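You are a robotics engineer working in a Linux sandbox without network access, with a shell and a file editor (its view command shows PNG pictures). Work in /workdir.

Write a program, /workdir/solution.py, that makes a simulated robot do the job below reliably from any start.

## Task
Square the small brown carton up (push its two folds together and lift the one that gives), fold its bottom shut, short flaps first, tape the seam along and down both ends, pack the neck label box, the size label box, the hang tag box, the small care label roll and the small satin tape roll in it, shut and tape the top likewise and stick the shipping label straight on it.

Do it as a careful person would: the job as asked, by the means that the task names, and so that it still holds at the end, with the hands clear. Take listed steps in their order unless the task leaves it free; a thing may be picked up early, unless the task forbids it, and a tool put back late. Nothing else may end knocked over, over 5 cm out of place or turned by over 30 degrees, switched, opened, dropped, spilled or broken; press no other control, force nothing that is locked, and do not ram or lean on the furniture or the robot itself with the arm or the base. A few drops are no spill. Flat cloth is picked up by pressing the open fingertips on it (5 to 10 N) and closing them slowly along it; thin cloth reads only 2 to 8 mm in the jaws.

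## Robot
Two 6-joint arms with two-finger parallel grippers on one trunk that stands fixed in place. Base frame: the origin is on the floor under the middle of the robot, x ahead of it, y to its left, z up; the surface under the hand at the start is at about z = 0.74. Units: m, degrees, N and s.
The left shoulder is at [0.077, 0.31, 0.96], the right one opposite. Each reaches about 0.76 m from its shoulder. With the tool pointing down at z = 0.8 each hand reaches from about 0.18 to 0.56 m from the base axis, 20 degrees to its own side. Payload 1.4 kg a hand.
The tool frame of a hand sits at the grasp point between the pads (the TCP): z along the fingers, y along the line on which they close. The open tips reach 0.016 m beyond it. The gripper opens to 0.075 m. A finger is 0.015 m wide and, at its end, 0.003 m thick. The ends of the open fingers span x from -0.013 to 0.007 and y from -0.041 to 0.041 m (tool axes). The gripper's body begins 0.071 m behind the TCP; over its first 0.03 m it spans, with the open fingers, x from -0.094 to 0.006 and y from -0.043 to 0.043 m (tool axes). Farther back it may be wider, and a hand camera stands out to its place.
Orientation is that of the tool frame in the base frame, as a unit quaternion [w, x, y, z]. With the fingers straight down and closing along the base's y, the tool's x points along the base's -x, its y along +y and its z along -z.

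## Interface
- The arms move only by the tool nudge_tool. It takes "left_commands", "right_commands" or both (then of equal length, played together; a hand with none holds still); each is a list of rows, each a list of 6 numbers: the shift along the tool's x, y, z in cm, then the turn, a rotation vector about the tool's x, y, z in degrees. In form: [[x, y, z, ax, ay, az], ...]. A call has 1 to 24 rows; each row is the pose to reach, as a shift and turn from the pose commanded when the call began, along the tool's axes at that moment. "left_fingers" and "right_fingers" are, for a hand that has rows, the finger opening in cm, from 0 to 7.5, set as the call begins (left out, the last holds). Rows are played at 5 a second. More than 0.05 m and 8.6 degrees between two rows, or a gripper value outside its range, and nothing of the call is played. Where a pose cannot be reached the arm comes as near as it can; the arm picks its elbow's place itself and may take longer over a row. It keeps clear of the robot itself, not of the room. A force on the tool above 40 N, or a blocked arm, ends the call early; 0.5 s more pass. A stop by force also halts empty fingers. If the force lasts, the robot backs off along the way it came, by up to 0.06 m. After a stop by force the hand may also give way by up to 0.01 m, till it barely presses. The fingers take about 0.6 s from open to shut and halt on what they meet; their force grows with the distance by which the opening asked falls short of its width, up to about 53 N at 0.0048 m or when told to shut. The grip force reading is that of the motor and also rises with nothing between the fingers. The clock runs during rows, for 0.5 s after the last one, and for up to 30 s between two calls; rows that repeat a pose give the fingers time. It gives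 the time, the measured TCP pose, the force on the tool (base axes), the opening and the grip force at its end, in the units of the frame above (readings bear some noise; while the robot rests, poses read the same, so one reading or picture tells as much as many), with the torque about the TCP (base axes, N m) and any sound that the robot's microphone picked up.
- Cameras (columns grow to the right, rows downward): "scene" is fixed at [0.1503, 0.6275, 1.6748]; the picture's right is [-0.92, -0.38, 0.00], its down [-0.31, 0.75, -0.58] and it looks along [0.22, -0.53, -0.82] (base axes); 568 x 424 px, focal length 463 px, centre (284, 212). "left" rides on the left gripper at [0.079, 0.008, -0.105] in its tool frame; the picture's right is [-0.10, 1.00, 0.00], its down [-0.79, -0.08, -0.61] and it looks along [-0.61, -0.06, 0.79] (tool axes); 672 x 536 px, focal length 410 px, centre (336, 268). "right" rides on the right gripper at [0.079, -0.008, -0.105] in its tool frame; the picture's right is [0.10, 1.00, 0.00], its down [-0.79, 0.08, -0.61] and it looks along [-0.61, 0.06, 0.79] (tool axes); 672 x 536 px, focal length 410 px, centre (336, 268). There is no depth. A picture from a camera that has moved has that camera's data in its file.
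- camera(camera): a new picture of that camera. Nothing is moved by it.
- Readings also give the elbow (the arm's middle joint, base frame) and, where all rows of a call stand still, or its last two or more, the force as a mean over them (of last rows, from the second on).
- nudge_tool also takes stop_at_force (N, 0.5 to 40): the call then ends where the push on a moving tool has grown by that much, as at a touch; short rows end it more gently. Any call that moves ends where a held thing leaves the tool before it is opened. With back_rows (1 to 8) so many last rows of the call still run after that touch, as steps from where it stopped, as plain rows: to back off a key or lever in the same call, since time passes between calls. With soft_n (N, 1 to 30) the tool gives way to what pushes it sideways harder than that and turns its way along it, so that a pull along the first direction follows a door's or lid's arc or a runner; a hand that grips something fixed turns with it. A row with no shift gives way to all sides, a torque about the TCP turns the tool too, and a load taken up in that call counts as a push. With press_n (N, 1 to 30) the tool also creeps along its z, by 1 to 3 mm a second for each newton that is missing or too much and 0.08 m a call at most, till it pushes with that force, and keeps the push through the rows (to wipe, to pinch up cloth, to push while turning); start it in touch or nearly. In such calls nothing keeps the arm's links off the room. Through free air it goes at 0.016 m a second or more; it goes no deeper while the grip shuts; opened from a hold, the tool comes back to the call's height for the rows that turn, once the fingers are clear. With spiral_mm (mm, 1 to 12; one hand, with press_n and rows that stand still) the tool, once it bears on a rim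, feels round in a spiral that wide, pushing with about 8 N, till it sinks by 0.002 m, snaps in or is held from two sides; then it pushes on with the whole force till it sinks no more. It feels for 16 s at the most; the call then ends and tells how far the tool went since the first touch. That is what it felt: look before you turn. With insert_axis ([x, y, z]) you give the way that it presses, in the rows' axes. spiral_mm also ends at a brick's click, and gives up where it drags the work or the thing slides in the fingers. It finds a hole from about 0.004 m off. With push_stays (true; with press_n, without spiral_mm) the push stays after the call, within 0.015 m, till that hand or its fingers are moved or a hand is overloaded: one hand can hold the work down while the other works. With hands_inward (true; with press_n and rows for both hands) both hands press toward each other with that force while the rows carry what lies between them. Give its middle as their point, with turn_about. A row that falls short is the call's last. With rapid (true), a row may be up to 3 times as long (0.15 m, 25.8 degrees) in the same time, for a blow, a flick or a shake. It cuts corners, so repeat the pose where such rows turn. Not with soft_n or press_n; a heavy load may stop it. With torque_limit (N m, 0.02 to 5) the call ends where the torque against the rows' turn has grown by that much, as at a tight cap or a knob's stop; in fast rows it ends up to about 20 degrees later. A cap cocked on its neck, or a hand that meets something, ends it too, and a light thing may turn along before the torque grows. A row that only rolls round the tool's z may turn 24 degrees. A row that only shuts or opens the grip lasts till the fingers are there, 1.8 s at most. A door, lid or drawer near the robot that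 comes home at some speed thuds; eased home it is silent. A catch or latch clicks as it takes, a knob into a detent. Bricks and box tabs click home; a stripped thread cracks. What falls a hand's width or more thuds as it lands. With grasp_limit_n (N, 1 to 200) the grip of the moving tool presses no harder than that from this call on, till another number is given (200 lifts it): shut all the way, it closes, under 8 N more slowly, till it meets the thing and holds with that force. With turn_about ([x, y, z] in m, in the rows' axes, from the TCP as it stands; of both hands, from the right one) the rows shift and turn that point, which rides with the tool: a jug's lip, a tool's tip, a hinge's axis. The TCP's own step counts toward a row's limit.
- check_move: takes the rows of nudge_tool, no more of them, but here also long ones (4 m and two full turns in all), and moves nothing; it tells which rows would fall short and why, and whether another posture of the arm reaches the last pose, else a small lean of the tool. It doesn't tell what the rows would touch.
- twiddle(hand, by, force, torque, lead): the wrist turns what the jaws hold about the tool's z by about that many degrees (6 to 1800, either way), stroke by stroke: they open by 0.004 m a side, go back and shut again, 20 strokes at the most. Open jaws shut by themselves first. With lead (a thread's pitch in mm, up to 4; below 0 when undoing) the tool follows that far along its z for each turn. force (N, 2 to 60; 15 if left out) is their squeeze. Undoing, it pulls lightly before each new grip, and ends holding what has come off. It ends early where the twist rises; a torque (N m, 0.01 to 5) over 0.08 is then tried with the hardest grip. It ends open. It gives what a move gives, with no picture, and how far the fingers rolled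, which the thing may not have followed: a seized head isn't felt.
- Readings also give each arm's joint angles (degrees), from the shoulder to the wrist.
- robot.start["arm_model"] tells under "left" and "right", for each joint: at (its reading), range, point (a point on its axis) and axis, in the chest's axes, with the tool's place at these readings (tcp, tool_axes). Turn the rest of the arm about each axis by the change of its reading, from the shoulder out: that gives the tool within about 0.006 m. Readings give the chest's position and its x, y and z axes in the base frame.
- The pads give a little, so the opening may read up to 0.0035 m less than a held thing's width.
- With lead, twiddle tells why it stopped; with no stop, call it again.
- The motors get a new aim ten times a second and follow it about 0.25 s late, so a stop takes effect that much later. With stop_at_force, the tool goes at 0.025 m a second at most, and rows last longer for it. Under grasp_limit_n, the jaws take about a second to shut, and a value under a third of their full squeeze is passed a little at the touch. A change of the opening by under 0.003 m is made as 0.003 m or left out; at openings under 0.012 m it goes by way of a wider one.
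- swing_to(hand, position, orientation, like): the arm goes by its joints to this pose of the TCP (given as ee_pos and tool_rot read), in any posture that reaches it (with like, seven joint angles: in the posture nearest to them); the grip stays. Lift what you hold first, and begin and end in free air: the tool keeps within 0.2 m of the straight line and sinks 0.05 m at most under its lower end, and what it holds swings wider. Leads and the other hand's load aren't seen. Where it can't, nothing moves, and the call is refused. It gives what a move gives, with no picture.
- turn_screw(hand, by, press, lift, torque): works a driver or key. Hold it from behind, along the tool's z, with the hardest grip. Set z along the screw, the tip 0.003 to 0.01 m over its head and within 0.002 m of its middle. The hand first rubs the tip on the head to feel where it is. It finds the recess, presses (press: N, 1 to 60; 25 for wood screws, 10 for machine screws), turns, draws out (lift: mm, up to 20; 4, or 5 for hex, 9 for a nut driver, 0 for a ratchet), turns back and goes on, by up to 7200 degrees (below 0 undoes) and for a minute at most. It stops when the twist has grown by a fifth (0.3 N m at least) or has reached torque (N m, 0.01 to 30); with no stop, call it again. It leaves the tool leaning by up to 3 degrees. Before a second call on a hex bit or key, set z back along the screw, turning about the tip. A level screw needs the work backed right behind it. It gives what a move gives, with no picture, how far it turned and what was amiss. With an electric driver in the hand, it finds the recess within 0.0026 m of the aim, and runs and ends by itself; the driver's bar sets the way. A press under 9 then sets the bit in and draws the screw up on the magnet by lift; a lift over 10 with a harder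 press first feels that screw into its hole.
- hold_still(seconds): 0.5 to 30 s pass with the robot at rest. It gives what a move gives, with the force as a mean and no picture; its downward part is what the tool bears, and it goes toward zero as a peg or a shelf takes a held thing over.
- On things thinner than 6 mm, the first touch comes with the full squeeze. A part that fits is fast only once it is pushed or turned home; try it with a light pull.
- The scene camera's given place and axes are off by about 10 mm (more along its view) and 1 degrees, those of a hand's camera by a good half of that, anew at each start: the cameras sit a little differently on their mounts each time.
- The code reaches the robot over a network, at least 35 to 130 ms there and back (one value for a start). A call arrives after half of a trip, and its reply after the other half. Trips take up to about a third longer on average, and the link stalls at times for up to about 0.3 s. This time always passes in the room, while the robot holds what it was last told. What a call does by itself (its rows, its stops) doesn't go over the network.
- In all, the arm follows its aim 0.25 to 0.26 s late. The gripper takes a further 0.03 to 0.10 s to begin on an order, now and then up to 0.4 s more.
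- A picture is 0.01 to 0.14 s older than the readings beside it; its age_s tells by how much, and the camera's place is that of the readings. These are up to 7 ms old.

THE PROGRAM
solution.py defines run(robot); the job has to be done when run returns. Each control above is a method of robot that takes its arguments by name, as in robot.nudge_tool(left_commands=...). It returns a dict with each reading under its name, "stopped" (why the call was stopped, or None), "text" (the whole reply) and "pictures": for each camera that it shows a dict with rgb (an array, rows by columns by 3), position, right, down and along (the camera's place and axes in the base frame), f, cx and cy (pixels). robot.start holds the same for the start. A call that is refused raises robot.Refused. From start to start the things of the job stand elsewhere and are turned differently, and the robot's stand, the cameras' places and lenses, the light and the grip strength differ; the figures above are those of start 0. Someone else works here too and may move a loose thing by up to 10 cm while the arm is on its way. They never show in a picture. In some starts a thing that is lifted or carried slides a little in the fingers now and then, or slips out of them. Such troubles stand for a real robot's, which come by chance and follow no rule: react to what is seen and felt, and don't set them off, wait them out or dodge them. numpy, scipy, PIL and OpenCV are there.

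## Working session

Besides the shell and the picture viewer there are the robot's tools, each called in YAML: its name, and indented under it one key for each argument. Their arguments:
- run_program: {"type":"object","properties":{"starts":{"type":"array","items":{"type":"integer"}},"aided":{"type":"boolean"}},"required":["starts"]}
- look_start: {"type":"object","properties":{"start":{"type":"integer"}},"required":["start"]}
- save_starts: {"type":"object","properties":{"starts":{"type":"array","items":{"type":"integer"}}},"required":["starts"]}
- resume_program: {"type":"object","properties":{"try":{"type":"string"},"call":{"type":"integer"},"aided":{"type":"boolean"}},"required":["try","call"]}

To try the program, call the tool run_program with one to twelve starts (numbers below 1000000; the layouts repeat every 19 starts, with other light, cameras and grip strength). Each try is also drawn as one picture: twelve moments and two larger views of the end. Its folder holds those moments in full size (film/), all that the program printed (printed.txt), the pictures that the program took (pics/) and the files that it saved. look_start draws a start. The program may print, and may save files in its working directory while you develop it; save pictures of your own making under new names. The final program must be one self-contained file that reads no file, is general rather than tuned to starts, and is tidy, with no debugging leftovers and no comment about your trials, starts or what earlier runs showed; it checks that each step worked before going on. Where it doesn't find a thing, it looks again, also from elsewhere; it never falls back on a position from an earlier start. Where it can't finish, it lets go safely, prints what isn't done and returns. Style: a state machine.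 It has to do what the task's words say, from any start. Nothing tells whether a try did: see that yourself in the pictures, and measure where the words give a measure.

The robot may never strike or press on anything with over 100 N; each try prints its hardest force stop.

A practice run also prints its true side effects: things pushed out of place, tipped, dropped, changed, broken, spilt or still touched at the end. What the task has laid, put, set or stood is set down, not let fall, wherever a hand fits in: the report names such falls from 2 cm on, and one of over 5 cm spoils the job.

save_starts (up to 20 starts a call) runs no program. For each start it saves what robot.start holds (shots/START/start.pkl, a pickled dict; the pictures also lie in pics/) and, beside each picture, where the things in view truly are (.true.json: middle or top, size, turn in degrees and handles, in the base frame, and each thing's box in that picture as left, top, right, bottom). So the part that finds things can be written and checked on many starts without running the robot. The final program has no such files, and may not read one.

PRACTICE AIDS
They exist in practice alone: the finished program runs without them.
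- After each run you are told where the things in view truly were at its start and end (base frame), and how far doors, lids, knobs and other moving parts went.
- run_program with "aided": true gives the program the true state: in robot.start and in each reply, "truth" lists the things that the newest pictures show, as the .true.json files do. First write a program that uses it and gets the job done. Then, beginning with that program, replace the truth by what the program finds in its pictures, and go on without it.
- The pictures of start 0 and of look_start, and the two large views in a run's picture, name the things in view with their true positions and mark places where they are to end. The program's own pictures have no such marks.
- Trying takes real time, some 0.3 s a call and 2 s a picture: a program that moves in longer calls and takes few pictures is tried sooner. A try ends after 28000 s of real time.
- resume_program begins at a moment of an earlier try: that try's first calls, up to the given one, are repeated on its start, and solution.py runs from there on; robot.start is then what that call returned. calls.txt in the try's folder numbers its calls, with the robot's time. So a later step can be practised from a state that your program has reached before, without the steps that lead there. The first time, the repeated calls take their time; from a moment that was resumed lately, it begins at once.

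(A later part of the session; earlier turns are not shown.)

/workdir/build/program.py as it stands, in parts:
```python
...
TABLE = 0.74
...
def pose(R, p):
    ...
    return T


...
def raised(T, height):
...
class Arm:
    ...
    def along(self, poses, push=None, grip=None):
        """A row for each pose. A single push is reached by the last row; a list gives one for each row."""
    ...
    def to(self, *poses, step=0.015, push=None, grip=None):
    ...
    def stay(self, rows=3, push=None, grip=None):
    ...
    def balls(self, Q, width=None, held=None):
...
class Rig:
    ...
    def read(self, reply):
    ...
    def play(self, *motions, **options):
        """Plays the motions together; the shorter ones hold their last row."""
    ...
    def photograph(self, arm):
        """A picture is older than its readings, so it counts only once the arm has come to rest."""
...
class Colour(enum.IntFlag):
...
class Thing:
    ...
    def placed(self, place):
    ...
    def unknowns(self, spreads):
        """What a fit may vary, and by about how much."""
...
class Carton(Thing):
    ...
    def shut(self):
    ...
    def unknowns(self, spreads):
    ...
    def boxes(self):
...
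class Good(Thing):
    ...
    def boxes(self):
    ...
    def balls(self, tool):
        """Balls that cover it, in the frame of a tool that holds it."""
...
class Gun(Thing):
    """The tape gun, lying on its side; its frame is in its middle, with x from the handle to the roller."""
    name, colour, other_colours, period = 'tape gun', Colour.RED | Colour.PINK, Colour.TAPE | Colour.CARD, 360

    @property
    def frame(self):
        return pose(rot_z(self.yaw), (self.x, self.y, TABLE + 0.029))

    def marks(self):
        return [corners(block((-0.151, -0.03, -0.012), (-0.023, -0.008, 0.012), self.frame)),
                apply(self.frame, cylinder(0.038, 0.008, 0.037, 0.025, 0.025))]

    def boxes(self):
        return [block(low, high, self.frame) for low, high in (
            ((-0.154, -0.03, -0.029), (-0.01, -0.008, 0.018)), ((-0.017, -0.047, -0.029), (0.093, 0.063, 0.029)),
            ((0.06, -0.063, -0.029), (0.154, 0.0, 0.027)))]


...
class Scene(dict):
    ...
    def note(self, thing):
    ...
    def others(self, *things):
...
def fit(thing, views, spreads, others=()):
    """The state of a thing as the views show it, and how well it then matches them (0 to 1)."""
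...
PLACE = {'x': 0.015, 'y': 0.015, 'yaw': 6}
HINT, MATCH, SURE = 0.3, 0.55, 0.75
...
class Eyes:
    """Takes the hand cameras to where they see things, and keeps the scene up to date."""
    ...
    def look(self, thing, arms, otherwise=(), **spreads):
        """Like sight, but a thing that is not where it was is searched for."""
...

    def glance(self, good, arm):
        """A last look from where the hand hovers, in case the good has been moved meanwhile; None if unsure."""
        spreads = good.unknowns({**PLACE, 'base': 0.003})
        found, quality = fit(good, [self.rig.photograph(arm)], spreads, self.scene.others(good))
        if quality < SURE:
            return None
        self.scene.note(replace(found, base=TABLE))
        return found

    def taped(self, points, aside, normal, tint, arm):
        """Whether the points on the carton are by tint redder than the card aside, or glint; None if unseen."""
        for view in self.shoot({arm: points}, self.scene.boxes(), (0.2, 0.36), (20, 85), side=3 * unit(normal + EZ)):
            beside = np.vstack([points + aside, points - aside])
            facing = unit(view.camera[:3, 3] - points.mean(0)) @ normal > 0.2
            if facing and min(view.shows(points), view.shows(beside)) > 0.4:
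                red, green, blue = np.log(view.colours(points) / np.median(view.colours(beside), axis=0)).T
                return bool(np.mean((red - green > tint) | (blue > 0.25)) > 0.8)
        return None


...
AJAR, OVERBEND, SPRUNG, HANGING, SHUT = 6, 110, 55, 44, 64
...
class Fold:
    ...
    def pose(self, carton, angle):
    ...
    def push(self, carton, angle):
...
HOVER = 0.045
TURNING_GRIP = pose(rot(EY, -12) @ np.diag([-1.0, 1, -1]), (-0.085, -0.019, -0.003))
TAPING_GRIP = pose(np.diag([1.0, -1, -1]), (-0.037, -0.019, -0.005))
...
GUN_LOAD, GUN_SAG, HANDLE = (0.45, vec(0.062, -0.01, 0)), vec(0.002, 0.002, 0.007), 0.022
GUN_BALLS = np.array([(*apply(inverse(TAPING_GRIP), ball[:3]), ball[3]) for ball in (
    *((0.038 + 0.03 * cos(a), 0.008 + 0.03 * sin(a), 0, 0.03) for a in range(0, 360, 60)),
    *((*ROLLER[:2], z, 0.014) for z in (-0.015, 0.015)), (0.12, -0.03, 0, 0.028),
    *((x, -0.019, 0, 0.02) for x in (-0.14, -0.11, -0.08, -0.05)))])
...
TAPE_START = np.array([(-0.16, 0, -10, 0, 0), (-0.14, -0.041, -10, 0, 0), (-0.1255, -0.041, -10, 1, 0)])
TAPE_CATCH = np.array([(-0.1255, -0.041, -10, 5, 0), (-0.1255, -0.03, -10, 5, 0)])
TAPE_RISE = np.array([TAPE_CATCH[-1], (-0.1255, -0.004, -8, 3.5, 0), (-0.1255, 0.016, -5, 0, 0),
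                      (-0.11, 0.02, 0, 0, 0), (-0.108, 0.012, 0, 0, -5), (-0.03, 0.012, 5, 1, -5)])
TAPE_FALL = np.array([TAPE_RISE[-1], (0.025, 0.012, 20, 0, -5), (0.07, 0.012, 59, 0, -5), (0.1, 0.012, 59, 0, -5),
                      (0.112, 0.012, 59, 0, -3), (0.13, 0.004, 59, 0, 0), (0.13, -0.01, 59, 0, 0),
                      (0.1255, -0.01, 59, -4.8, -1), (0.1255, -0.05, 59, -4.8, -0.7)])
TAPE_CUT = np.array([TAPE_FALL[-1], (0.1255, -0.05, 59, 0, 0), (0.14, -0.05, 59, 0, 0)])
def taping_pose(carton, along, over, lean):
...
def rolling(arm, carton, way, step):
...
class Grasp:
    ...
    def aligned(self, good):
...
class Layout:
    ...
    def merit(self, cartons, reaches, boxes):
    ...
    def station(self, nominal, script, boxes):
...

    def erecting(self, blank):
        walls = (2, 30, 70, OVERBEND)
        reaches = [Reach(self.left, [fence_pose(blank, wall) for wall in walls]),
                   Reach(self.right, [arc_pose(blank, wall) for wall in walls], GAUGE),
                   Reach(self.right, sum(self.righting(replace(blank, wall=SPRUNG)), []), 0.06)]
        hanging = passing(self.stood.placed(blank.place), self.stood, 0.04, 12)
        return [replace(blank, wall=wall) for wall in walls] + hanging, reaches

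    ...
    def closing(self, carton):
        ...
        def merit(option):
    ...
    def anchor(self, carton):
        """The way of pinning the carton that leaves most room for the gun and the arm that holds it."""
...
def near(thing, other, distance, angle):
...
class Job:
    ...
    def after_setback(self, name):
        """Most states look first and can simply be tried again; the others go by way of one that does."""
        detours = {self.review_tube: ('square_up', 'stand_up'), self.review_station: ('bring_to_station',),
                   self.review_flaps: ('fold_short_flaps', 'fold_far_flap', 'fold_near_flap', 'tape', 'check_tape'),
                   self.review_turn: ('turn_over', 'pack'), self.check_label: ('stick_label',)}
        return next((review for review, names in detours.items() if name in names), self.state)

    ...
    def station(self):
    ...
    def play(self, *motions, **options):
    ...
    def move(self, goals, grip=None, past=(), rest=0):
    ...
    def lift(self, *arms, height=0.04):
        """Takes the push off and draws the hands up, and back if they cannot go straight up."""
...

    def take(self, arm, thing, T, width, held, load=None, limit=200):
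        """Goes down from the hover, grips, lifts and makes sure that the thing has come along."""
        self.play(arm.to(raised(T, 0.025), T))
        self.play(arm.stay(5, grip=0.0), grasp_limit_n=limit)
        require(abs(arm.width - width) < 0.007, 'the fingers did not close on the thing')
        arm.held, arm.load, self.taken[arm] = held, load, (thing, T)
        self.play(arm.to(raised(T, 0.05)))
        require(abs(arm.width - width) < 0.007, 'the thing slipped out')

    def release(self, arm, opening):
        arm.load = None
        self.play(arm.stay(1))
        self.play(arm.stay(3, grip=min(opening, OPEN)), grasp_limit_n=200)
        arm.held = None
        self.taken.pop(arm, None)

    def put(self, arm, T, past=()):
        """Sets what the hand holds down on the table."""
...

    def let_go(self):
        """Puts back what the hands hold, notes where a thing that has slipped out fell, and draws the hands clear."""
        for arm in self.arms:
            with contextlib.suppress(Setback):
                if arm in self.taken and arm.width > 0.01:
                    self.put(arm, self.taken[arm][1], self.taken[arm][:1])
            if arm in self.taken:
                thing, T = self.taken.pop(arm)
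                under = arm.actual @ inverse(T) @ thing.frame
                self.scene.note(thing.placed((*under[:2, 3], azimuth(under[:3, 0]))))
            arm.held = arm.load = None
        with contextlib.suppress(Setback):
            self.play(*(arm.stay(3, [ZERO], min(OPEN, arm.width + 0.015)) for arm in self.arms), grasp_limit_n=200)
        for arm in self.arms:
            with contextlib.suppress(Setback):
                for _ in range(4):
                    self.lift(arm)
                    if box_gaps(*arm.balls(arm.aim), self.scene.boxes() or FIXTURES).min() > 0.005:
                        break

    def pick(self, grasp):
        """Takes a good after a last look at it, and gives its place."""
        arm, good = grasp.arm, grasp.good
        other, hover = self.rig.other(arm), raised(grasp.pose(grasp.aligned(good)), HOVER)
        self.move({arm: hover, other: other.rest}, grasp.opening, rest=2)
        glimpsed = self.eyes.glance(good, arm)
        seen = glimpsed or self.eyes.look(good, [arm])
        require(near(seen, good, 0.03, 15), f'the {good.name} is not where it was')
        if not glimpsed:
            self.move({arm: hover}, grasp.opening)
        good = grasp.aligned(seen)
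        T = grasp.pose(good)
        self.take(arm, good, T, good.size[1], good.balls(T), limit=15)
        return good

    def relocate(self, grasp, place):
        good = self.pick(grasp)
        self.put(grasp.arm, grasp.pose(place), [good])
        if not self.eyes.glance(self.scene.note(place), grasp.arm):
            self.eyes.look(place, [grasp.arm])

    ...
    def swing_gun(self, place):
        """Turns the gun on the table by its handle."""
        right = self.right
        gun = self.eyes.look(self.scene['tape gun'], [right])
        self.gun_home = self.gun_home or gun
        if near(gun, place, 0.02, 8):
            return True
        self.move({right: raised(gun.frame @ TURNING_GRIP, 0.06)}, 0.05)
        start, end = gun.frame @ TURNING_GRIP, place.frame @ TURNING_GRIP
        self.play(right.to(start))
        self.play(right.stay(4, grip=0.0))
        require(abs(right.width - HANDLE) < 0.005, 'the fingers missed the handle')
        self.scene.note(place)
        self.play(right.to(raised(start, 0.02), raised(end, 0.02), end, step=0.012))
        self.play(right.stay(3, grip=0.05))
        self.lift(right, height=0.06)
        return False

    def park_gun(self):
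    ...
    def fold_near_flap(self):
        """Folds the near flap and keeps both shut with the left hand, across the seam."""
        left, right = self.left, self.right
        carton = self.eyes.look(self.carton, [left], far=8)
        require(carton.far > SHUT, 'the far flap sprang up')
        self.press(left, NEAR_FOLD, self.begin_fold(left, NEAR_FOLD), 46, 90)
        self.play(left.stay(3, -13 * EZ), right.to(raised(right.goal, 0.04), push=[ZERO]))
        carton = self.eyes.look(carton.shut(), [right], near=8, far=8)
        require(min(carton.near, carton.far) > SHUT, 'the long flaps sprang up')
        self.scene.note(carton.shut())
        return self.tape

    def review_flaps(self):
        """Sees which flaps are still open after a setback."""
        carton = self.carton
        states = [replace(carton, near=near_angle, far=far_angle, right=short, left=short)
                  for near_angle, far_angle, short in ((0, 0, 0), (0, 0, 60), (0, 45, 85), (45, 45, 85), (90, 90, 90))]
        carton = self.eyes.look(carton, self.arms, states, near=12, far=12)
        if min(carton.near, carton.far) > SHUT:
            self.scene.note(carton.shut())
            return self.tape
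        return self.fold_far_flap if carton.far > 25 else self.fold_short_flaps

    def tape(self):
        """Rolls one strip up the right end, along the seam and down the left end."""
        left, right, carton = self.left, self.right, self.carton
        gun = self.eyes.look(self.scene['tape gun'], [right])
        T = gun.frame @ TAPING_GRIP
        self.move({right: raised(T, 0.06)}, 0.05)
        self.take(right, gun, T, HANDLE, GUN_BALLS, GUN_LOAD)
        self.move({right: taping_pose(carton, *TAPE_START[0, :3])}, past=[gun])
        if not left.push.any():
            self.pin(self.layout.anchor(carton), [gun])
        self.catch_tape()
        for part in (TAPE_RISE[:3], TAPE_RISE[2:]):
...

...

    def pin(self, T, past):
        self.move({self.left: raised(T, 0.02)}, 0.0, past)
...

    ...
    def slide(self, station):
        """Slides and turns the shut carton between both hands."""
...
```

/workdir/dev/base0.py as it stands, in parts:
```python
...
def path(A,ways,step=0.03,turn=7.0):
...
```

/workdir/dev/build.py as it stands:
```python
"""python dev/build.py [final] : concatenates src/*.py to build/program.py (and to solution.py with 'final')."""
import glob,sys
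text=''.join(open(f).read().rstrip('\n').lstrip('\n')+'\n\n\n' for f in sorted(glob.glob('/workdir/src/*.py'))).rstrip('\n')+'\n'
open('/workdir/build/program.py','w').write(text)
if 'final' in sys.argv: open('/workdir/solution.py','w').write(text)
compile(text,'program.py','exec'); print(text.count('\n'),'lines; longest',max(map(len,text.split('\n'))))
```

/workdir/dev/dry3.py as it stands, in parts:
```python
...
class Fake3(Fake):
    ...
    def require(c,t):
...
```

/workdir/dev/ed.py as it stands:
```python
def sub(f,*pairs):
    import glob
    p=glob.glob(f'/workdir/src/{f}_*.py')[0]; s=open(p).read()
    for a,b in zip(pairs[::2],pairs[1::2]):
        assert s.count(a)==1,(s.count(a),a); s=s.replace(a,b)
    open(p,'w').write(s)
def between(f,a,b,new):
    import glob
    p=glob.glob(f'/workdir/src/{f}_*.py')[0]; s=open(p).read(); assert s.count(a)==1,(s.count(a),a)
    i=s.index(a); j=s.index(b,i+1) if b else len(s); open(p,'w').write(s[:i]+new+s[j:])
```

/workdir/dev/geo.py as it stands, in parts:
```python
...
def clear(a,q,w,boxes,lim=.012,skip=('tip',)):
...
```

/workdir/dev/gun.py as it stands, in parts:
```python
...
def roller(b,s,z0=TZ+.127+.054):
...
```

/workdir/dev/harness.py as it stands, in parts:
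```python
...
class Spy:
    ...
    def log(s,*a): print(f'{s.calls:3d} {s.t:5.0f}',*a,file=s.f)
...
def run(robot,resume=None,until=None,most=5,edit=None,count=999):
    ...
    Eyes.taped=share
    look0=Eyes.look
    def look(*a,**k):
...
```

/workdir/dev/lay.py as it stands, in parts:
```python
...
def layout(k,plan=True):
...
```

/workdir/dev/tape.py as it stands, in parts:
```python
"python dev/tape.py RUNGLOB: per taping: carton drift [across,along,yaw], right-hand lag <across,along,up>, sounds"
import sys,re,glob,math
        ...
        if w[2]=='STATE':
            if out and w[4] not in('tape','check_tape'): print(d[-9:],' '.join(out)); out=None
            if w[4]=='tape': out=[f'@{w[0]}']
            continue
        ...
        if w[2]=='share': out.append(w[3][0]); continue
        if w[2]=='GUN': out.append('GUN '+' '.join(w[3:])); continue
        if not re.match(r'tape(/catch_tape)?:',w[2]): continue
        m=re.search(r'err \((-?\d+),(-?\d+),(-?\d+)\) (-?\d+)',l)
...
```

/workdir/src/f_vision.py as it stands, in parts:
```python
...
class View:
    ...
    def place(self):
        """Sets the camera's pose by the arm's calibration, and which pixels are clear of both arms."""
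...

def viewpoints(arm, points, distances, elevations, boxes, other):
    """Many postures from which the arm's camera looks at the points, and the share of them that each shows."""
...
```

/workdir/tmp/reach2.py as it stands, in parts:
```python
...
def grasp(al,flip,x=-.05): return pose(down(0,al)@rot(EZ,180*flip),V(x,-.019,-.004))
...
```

```bash
cd /workdir && python - <<'E'
import sys; sys.path.insert(0,'dev')
from ed import *
between('k','    def take(self','    def release','''    def approach(self, arm, thing, grip, opening):
        """Hovers over where the hand will grip, and gives the thing's place after a last look at it."""
        hover = raised(grip, HOVER)
        other = self.rig.other(arm)
        self.move({arm: hover} if other.push.any() else {arm: hover, other: other.rest}, opening, rest=2)
        glimpsed = self.eyes.glance(thing, arm)
        seen = glimpsed or self.eyes.look(thing, [arm])
        require(near(seen, thing, 0.03, 15), f'the {thing.name} is not where it was')
        if not glimpsed:
            self.move({arm: hover}, opening)
        return seen

    def grip(self, arm, thing, T, width, limit=200):
        self.play(arm.to(raised(T, 0.025), T))
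        self.play(arm.stay(5, grip=0.0), grasp_limit_n=limit)
        require(abs(arm.width - width) < 0.007, f'the fingers did not close on the {thing.name}')
        self.taken[arm] = thing, T

    def take_up(self, arm, held, load=None):
        """Lifts what the hand has gripped and makes sure that it has come along."""
        width, arm.held, arm.load = arm.width, held, load
        self.play(arm.to(raised(arm.goal, 0.05)))
        require(abs(arm.width - width) < 0.007, 'the thing slipped out')

''')
between('k','    def pick(self','    def relocate','''    def pick(self, grasp):
        """Takes a good and gives the place that it had."""
        arm, good = grasp.arm, grasp.good
        good = grasp.aligned(self.approach(arm, good, grasp.pose(grasp.aligned(good)), grasp.opening))
        T = grasp.pose(good)
        self.grip(arm, good, T, good.size[1], limit=15)
        self.take_up(arm, good.balls(T))
        return good

''')
between('k','    def tape(self','    def pin(self','''    def start_tape(self):
        """Takes the gun and gets the tape to catch on the right end; else lays the gun down to begin anew."""
        right, carton = self.right, self.carton
        gun = self.eyes.look(self.scene['tape gun'], [right])
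        gun = self.approach(right, gun, gun.frame @ TAPING_GRIP, 0.05)
        self.grip(right, gun, gun.frame @ TAPING_GRIP, HANDLE)
        gripped = self.rig.photograph(right)
        self.take_up(right, GUN_BALLS, GUN_LOAD)
        self.move({right: taping_pose(carton, *TAPE_START[0, :3])}, past=[gun])
        if not self.left.push.any():
            self.pin(self.layout.anchor(carton), [gun])
        if gun_shift(gripped, self.rig.photograph(right)) > 28:
            print('the tape gun has slid in the fingers')
        elif any(self.catch_tape(harder) for harder in (1.0, 1.2, 1.4)):
            return self.run_tape
        else:
            print('the tape has not caught')
        self.put_back(right)
        self.eyes.look(carton, [right])
        return self.start_tape

    def catch_tape(self, harder):
        """Presses the roller on the right end and rolls it a little; backs off unless the tape is then heard."""
        catch = TAPE_CATCH * (1, 1, 1, harder, 1)
        self.rig.sounds.clear()
        self.roll([*TAPE_START, catch[0]], 0.012)
        self.roll(catch, 0.003)
        if 'rip' not in self.rig.sounds:
            self.roll([catch[-1], *TAPE_START[1::-1]], 0.012)
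            return False
        return True

    def roll(self, way, step):
        self.play(rolling(self.right, self.carton, way, step))
        require(np.linalg.norm(self.right.lag) < 0.026, 'the tape gun has snagged')

    def run_tape(self):
        """Rolls the strip up the right end, along the seam and down the left end."""
        left, gun = self.left, self.scene['tape gun']
        for part in (TAPE_RISE[:3], TAPE_RISE[2:]):
            self.roll(part, 0.012)
        self.lift(left, height=0.02)
        self.pin(self.layout.anchor(self.carton), [gun])
        for part in (TAPE_FALL[:4], TAPE_FALL[3:8], TAPE_FALL[7:]):
            self.roll(part, 0.007)
        unbroken = 'snap' not in self.rig.sounds
        self.roll(TAPE_CUT, 0.007)
        self.lift(left, height=0.02)
        self.move({left: left.rest}, past=[gun])
        self.put_back(self.right)
        require(unbroken, 'the tape broke on the way')
        return self.check_tape

''')
sub('k','''    def let_go(self):''','''    def put_back(self, arm):
        thing, T = self.taken[arm]
        self.put(arm, T, [thing])

    def let_go(self):''',
'''self.put(arm, self.taken[arm][1], self.taken[arm][:1])''','''self.put_back(arm)''',
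'''                   self.review_flaps: ('fold_short_flaps', 'fold_far_flap', 'fold_near_flap', 'tape', 'check_tape'),
''','''                   self.review_flaps: ('fold_short_flaps', 'fold_far_flap', 'fold_near_flap', 'start_tape', 'run_tape',
                                       'check_tape'),
''',
'''        self.scene.note(carton.shut())
        return self.tape

    def review_flaps''','''        self.scene.note(carton.shut())
        return self.start_tape

    def review_flaps''',
'''        if min(carton.near, carton.far) > SHUT:
            self.scene.note(carton.shut())
            return self.tape
''','''        if not self.layout.workable(carton):
            if max(carton.right, carton.left) < 25:
                return self.bring_to_station
            carton = self.slide(carton.placed(self.station.place))
        if min(carton.near, carton.far) > SHUT:
            self.scene.note(carton.shut())
            return self.start_tape
''',
'''        self.gun_home = self.gun_home or gun
        if near(gun, place, 0.02, 8):
            return True
        self.move({right: raised(gun.frame @ TURNING_GRIP, 0.06)}, 0.05)
        start, end = gun.frame @ TURNING_GRIP, place.frame @ TURNING_GRIP
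        self.play(right.to(start))
        self.play(right.stay(4, grip=0.0))
        require(abs(right.width - HANDLE) < 0.005, 'the fingers missed the handle')
        self.scene.note(place)
        self.play(right.to(raised(start, 0.02), raised(end, 0.02), end, step=0.012))
        self.play(right.stay(3, grip=0.05))
        self.lift(right, height=0.06)
        return False
''','''        if near(gun, place, 0.02, 8):
            self.gun_home = self.gun_home or gun
            return True
        gun = self.approach(right, gun, gun.frame @ TURNING_GRIP, 0.05)
        start, end = gun.frame @ TURNING_GRIP, place.frame @ TURNING_GRIP
        self.grip(right, gun, start, HANDLE)
        self.gun_home = self.gun_home or gun
        self.play(right.to(raised(start, 0.02), raised(end, 0.02), end, step=0.012))
        self.release(right, 0.05)
        self.scene.note(place)
        self.lift(right, height=0.06)
        return False
''')
sub('j','''    def erecting(self, blank):''','''    def workable(self, carton):
        """Whether the carton can be shut and taped where it stands."""
        return self.merit(*self.closing(carton), self.fixed + self.parked.boxes()) > 0

    def erecting(self, blank):''')
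between('h','    def glance(self','    def taped','''    def glance(self, thing, arm):
        """A last look from where the hand hovers, in case the thing has been moved meanwhile; None if unsure."""
        spreads = thing.unknowns({**PLACE, 'base': 0.003})
        found, quality = fit(thing, [self.rig.photograph(arm)], spreads, self.scene.others(thing))
        if quality < SURE:
            return None
        self.scene.note(replace(found, base=TABLE))
        return found

''')
sub('e','''    """The tape gun, lying on its side; its frame is in its middle, with x from the handle to the roller."""
''','''    """The tape gun, lying on its side; its frame is in its middle, with x from the handle to the roller."""
    base: float = TABLE
''','''(self.x, self.y, TABLE + 0.029))''','''(self.x, self.y, self.base + 0.029))''')
sub('f','''def viewpoints(''','''def gun_shift(before, after):
    """By how many rows the tape gun has moved between two pictures from the hand that holds it."""
    colours = before.flags & int(Colour.RED | Colour.TAPE)
    return abs(max(range(-120, 121, 4), key=lambda rows: np.count_nonzero(np.roll(after.flags, rows, 0) & colours)))


def viewpoints(''')
E
python dev/build.py; grep -n "HOVER" src/*.py; cat dev/dry3.py
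```

```text
2777 lines; longest 119
src/i_handling.py:162:HOVER = 0.045
src/k_job.py:85:        hover = raised(grip, HOVER)
src/k_job.py:279:        self.move({arm: pinch_pose(arm, carton, HOVER) for arm in self.arms}, 0.04)
src/k_job.py:295:        self.lift(*self.arms, height=HOVER)
"""python dev/dry3.py K.. : whole Job on an ideal fake robot, scenes from tmp/sceneK.pkl; looks return what is expected."""
import sys,os,time,traceback; sys.path.insert(0,'/workdir/dev'); sys.path.insert(0,'/workdir/build')
import program as P
from dry2 import *
np.set_printoptions(suppress=True,precision=3,linewidth=200)
class Fake3(Fake):
    block=None; pics=0
    def nudge_tool(s,**k):
        for h in s.T:
            if k.get(h+'_fingers')==0 and s.block: k[h+'_fingers']=s.block*100
        return super().nudge_tool(**k)
    def reply(s):
        r=super().reply()
        if s.rig:
            for a in s.rig.arms: pass
        return r
def dry(k,verbose=True):
    R=Fake3(k%19); job=P.Job(R); R.rig=job.rig; sc,tb=pickle.load(open(f'/workdir/tmp/scene{k}.pkl','rb'))
    def survey():
        job.scene.update(sc); return tb
    job.eyes.survey=survey
    def photo(arm): R.pics+=1; return type('V',(),dict(camera=arm.tool(arm.aim)@arm.lens,arm=arm))()
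    job.rig.photograph=photo
    job.eyes.match=lambda states,views,spreads: job.scene.note(states[0])
    job.eyes.glance=lambda good,arm: (photo(arm),job.scene.note(good))[1]
    def share(points,aside,normal,tint,arm):
        job.eyes.shoot({arm: points}, job.scene.boxes(), (0.2, 0.36), (20, 85), side=3 * unit(normal + EZ)); return 1.0
    job.eyes.taped=share
    play=job.rig.play
    def ideal(*m,**o):
        play(*m,**o); job.rig.sounds.append('rip')
        for a in job.arms: a.q=a.aim
    job.rig.play=ideal
    take=job.take
    def take2(arm,thing,T,width,*a,**kw):
        R.block=width
        try: take(arm,thing,T,width,*a,**kw)
        finally: R.block=None
    job.take=take2
    req=P.require
    def require(c,t):
        if not c and not any(w in t for w in ('missed','slid off','no label')): req(c,t)
    P.require=require
    out=[]; n=0
    def pr(*a):
        print(*a); e=sys.exc_info()[2]
        if e: print('   ',[(f.name,f.line[:70]) for f in traceback.extract_tb(e)[1:3]])
    P.print=pr
    while job.state:
        name=job.state.__name__; t0,c0=R.t,time.process_time(); b=sum(job.setbacks.values())
        job.step(); out.append(f'{name} {R.t-t0:.0f}s/{time.process_time()-c0:.1f}')
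        if name=='survey':
            L=job.layout; print(k,'blank',L.blank.place,'bottom',L.bottom.place,'spit',L.spit.place,'top',L.top.place,'gun',sc['tape gun'].place,'->',L.parked.place)
        if sum(job.setbacks.values())>b: n+=1
        if n>=2: break
    P.require=req
    if verbose: print(k,', '.join(out))
    print(k,'time',round(R.t),'calls',R.calls,'pics',R.pics,'done',len(job.done)); return job
if __name__=='__main__':
    for k in sys.argv[1:]:
        if k.isdigit():
            try: dry(int(k),'-q' not in sys.argv)
            except Exception: traceback.print_exc(limit=-3)
```

```bash
cd /workdir && python - <<'E'
import sys; sys.path.insert(0,'dev')
from ed import *
sub('k','''    def approach(self, arm, thing, grip, opening):
        """Hovers over where the hand will grip, and gives the thing's place after a last look at it."""
        hover = raised(grip, HOVER)
''','''    def approach(self, arm, thing, hover, opening):
        """Hovers over a thing, and gives its place after a last look at it."""
''','''        good = grasp.aligned(self.approach(arm, good, grasp.pose(grasp.aligned(good)), grasp.opening))
''','''        hover = raised(grasp.pose(grasp.aligned(good)), HOVER)
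        good = grasp.aligned(self.approach(arm, good, hover, grasp.opening))
''','''self.approach(right, gun, gun.frame @ TAPING_GRIP, 0.05)''','''self.approach(right, gun, raised(gun.frame @ TAPING_GRIP, 0.06), 0.05)''',
'''self.approach(right, gun, gun.frame @ TURNING_GRIP, 0.05)''','''self.approach(right, gun, raised(gun.frame @ TURNING_GRIP, 0.06), 0.05)''')
s=open('dev/dry3.py').read()
s=s.replace("take=job.take","take=job.grip").replace("job.take=take2","job.grip=take2").replace("    req=P.require","    P.gun_shift=lambda a,b:0\n    req=P.require")
open('dev/dry3.py','w').write(s)
s=open('dev/harness.py').read()
s=s.replace("    look0=Eyes.look","""    shift0=P.gun_shift
    def shift(a,b):
        r=shift0(a,b); spy.log('    gun_shift',r,'pic',spy.pics); return r
    P.gun_shift=shift
    look0=Eyes.look""")
open('dev/harness.py','w').write(s)
s=open('dev/tape.py').read()
s=s.replace("not in('tape','check_tape')","not in('start_tape','run_tape','check_tape')").replace("if w[4]=='tape': out=","if w[4]=='start_tape' and not out: out=").replace("r'tape(/catch_tape)?:'","r'.*/roll:'").replace("        if w[2]=='GUN'","        if w[2]=='gun_shift': out.append('shift'+w[3]); continue\n        if w[2]=='GUN'")
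open('dev/tape.py','w').write(s)
E
python dev/build.py; python - <<'E'
# old pickles of Gun lack 'base': class default covers it
E
(python dev/dry3.py 0 1 2 3 4 5 6 7 8 9 -q > tmp/d1.txt 2>&1 &) ; timeout 560 python dev/dry3.py 10 11 12 13 14 15 16 17 18 -q > tmp/d2.txt 2>&1; cat tmp/d1.txt tmp/d2.txt | grep -v blank
```

```text
2777 lines; longest 119
10 time 798 calls 341 pics 76 done 6
11 time 815 calls 355 pics 78 done 6
12 time 780 calls 339 pics 76 done 6
13 time 772 calls 333 pics 74 done 6
14 time 789 calls 338 pics 76 done 6
15 time 773 calls 328 pics 74 done 6
16 time 793 calls 340 pics 76 done 6
17 time 800 calls 349 pics 78 done 6
18 time 803 calls 346 pics 76 done 6
```

```bash
cd /workdir && sleep 45; cat tmp/d1.txt | grep -v blank; cp dev/stub.py solution.py; cat solution.py
```

```text
import sys; sys.path.insert(0,'/workdir/dev')
import harness
def run(robot): harness.run(robot, most=7)
```

```bash
cd /workdir && while pgrep -f dry3.py >/dev/null; do sleep 3; done; cat tmp/d1.txt | grep -v blank
```

```text
0 time 808 calls 356 pics 80 done 6
there is no better place for the satin tape roll yet
1 time 879 calls 378 pics 84 done 6
2 time 771 calls 333 pics 74 done 6
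3 time 792 calls 342 pics 76 done 6
4 time 767 calls 330 pics 74 done 6
5 time 817 calls 354 pics 78 done 6
6 time 775 calls 334 pics 76 done 6
7 time 786 calls 342 pics 76 done 6
8 time 816 calls 359 pics 80 done 6
9 time 778 calls 335 pics 74 done 6
```

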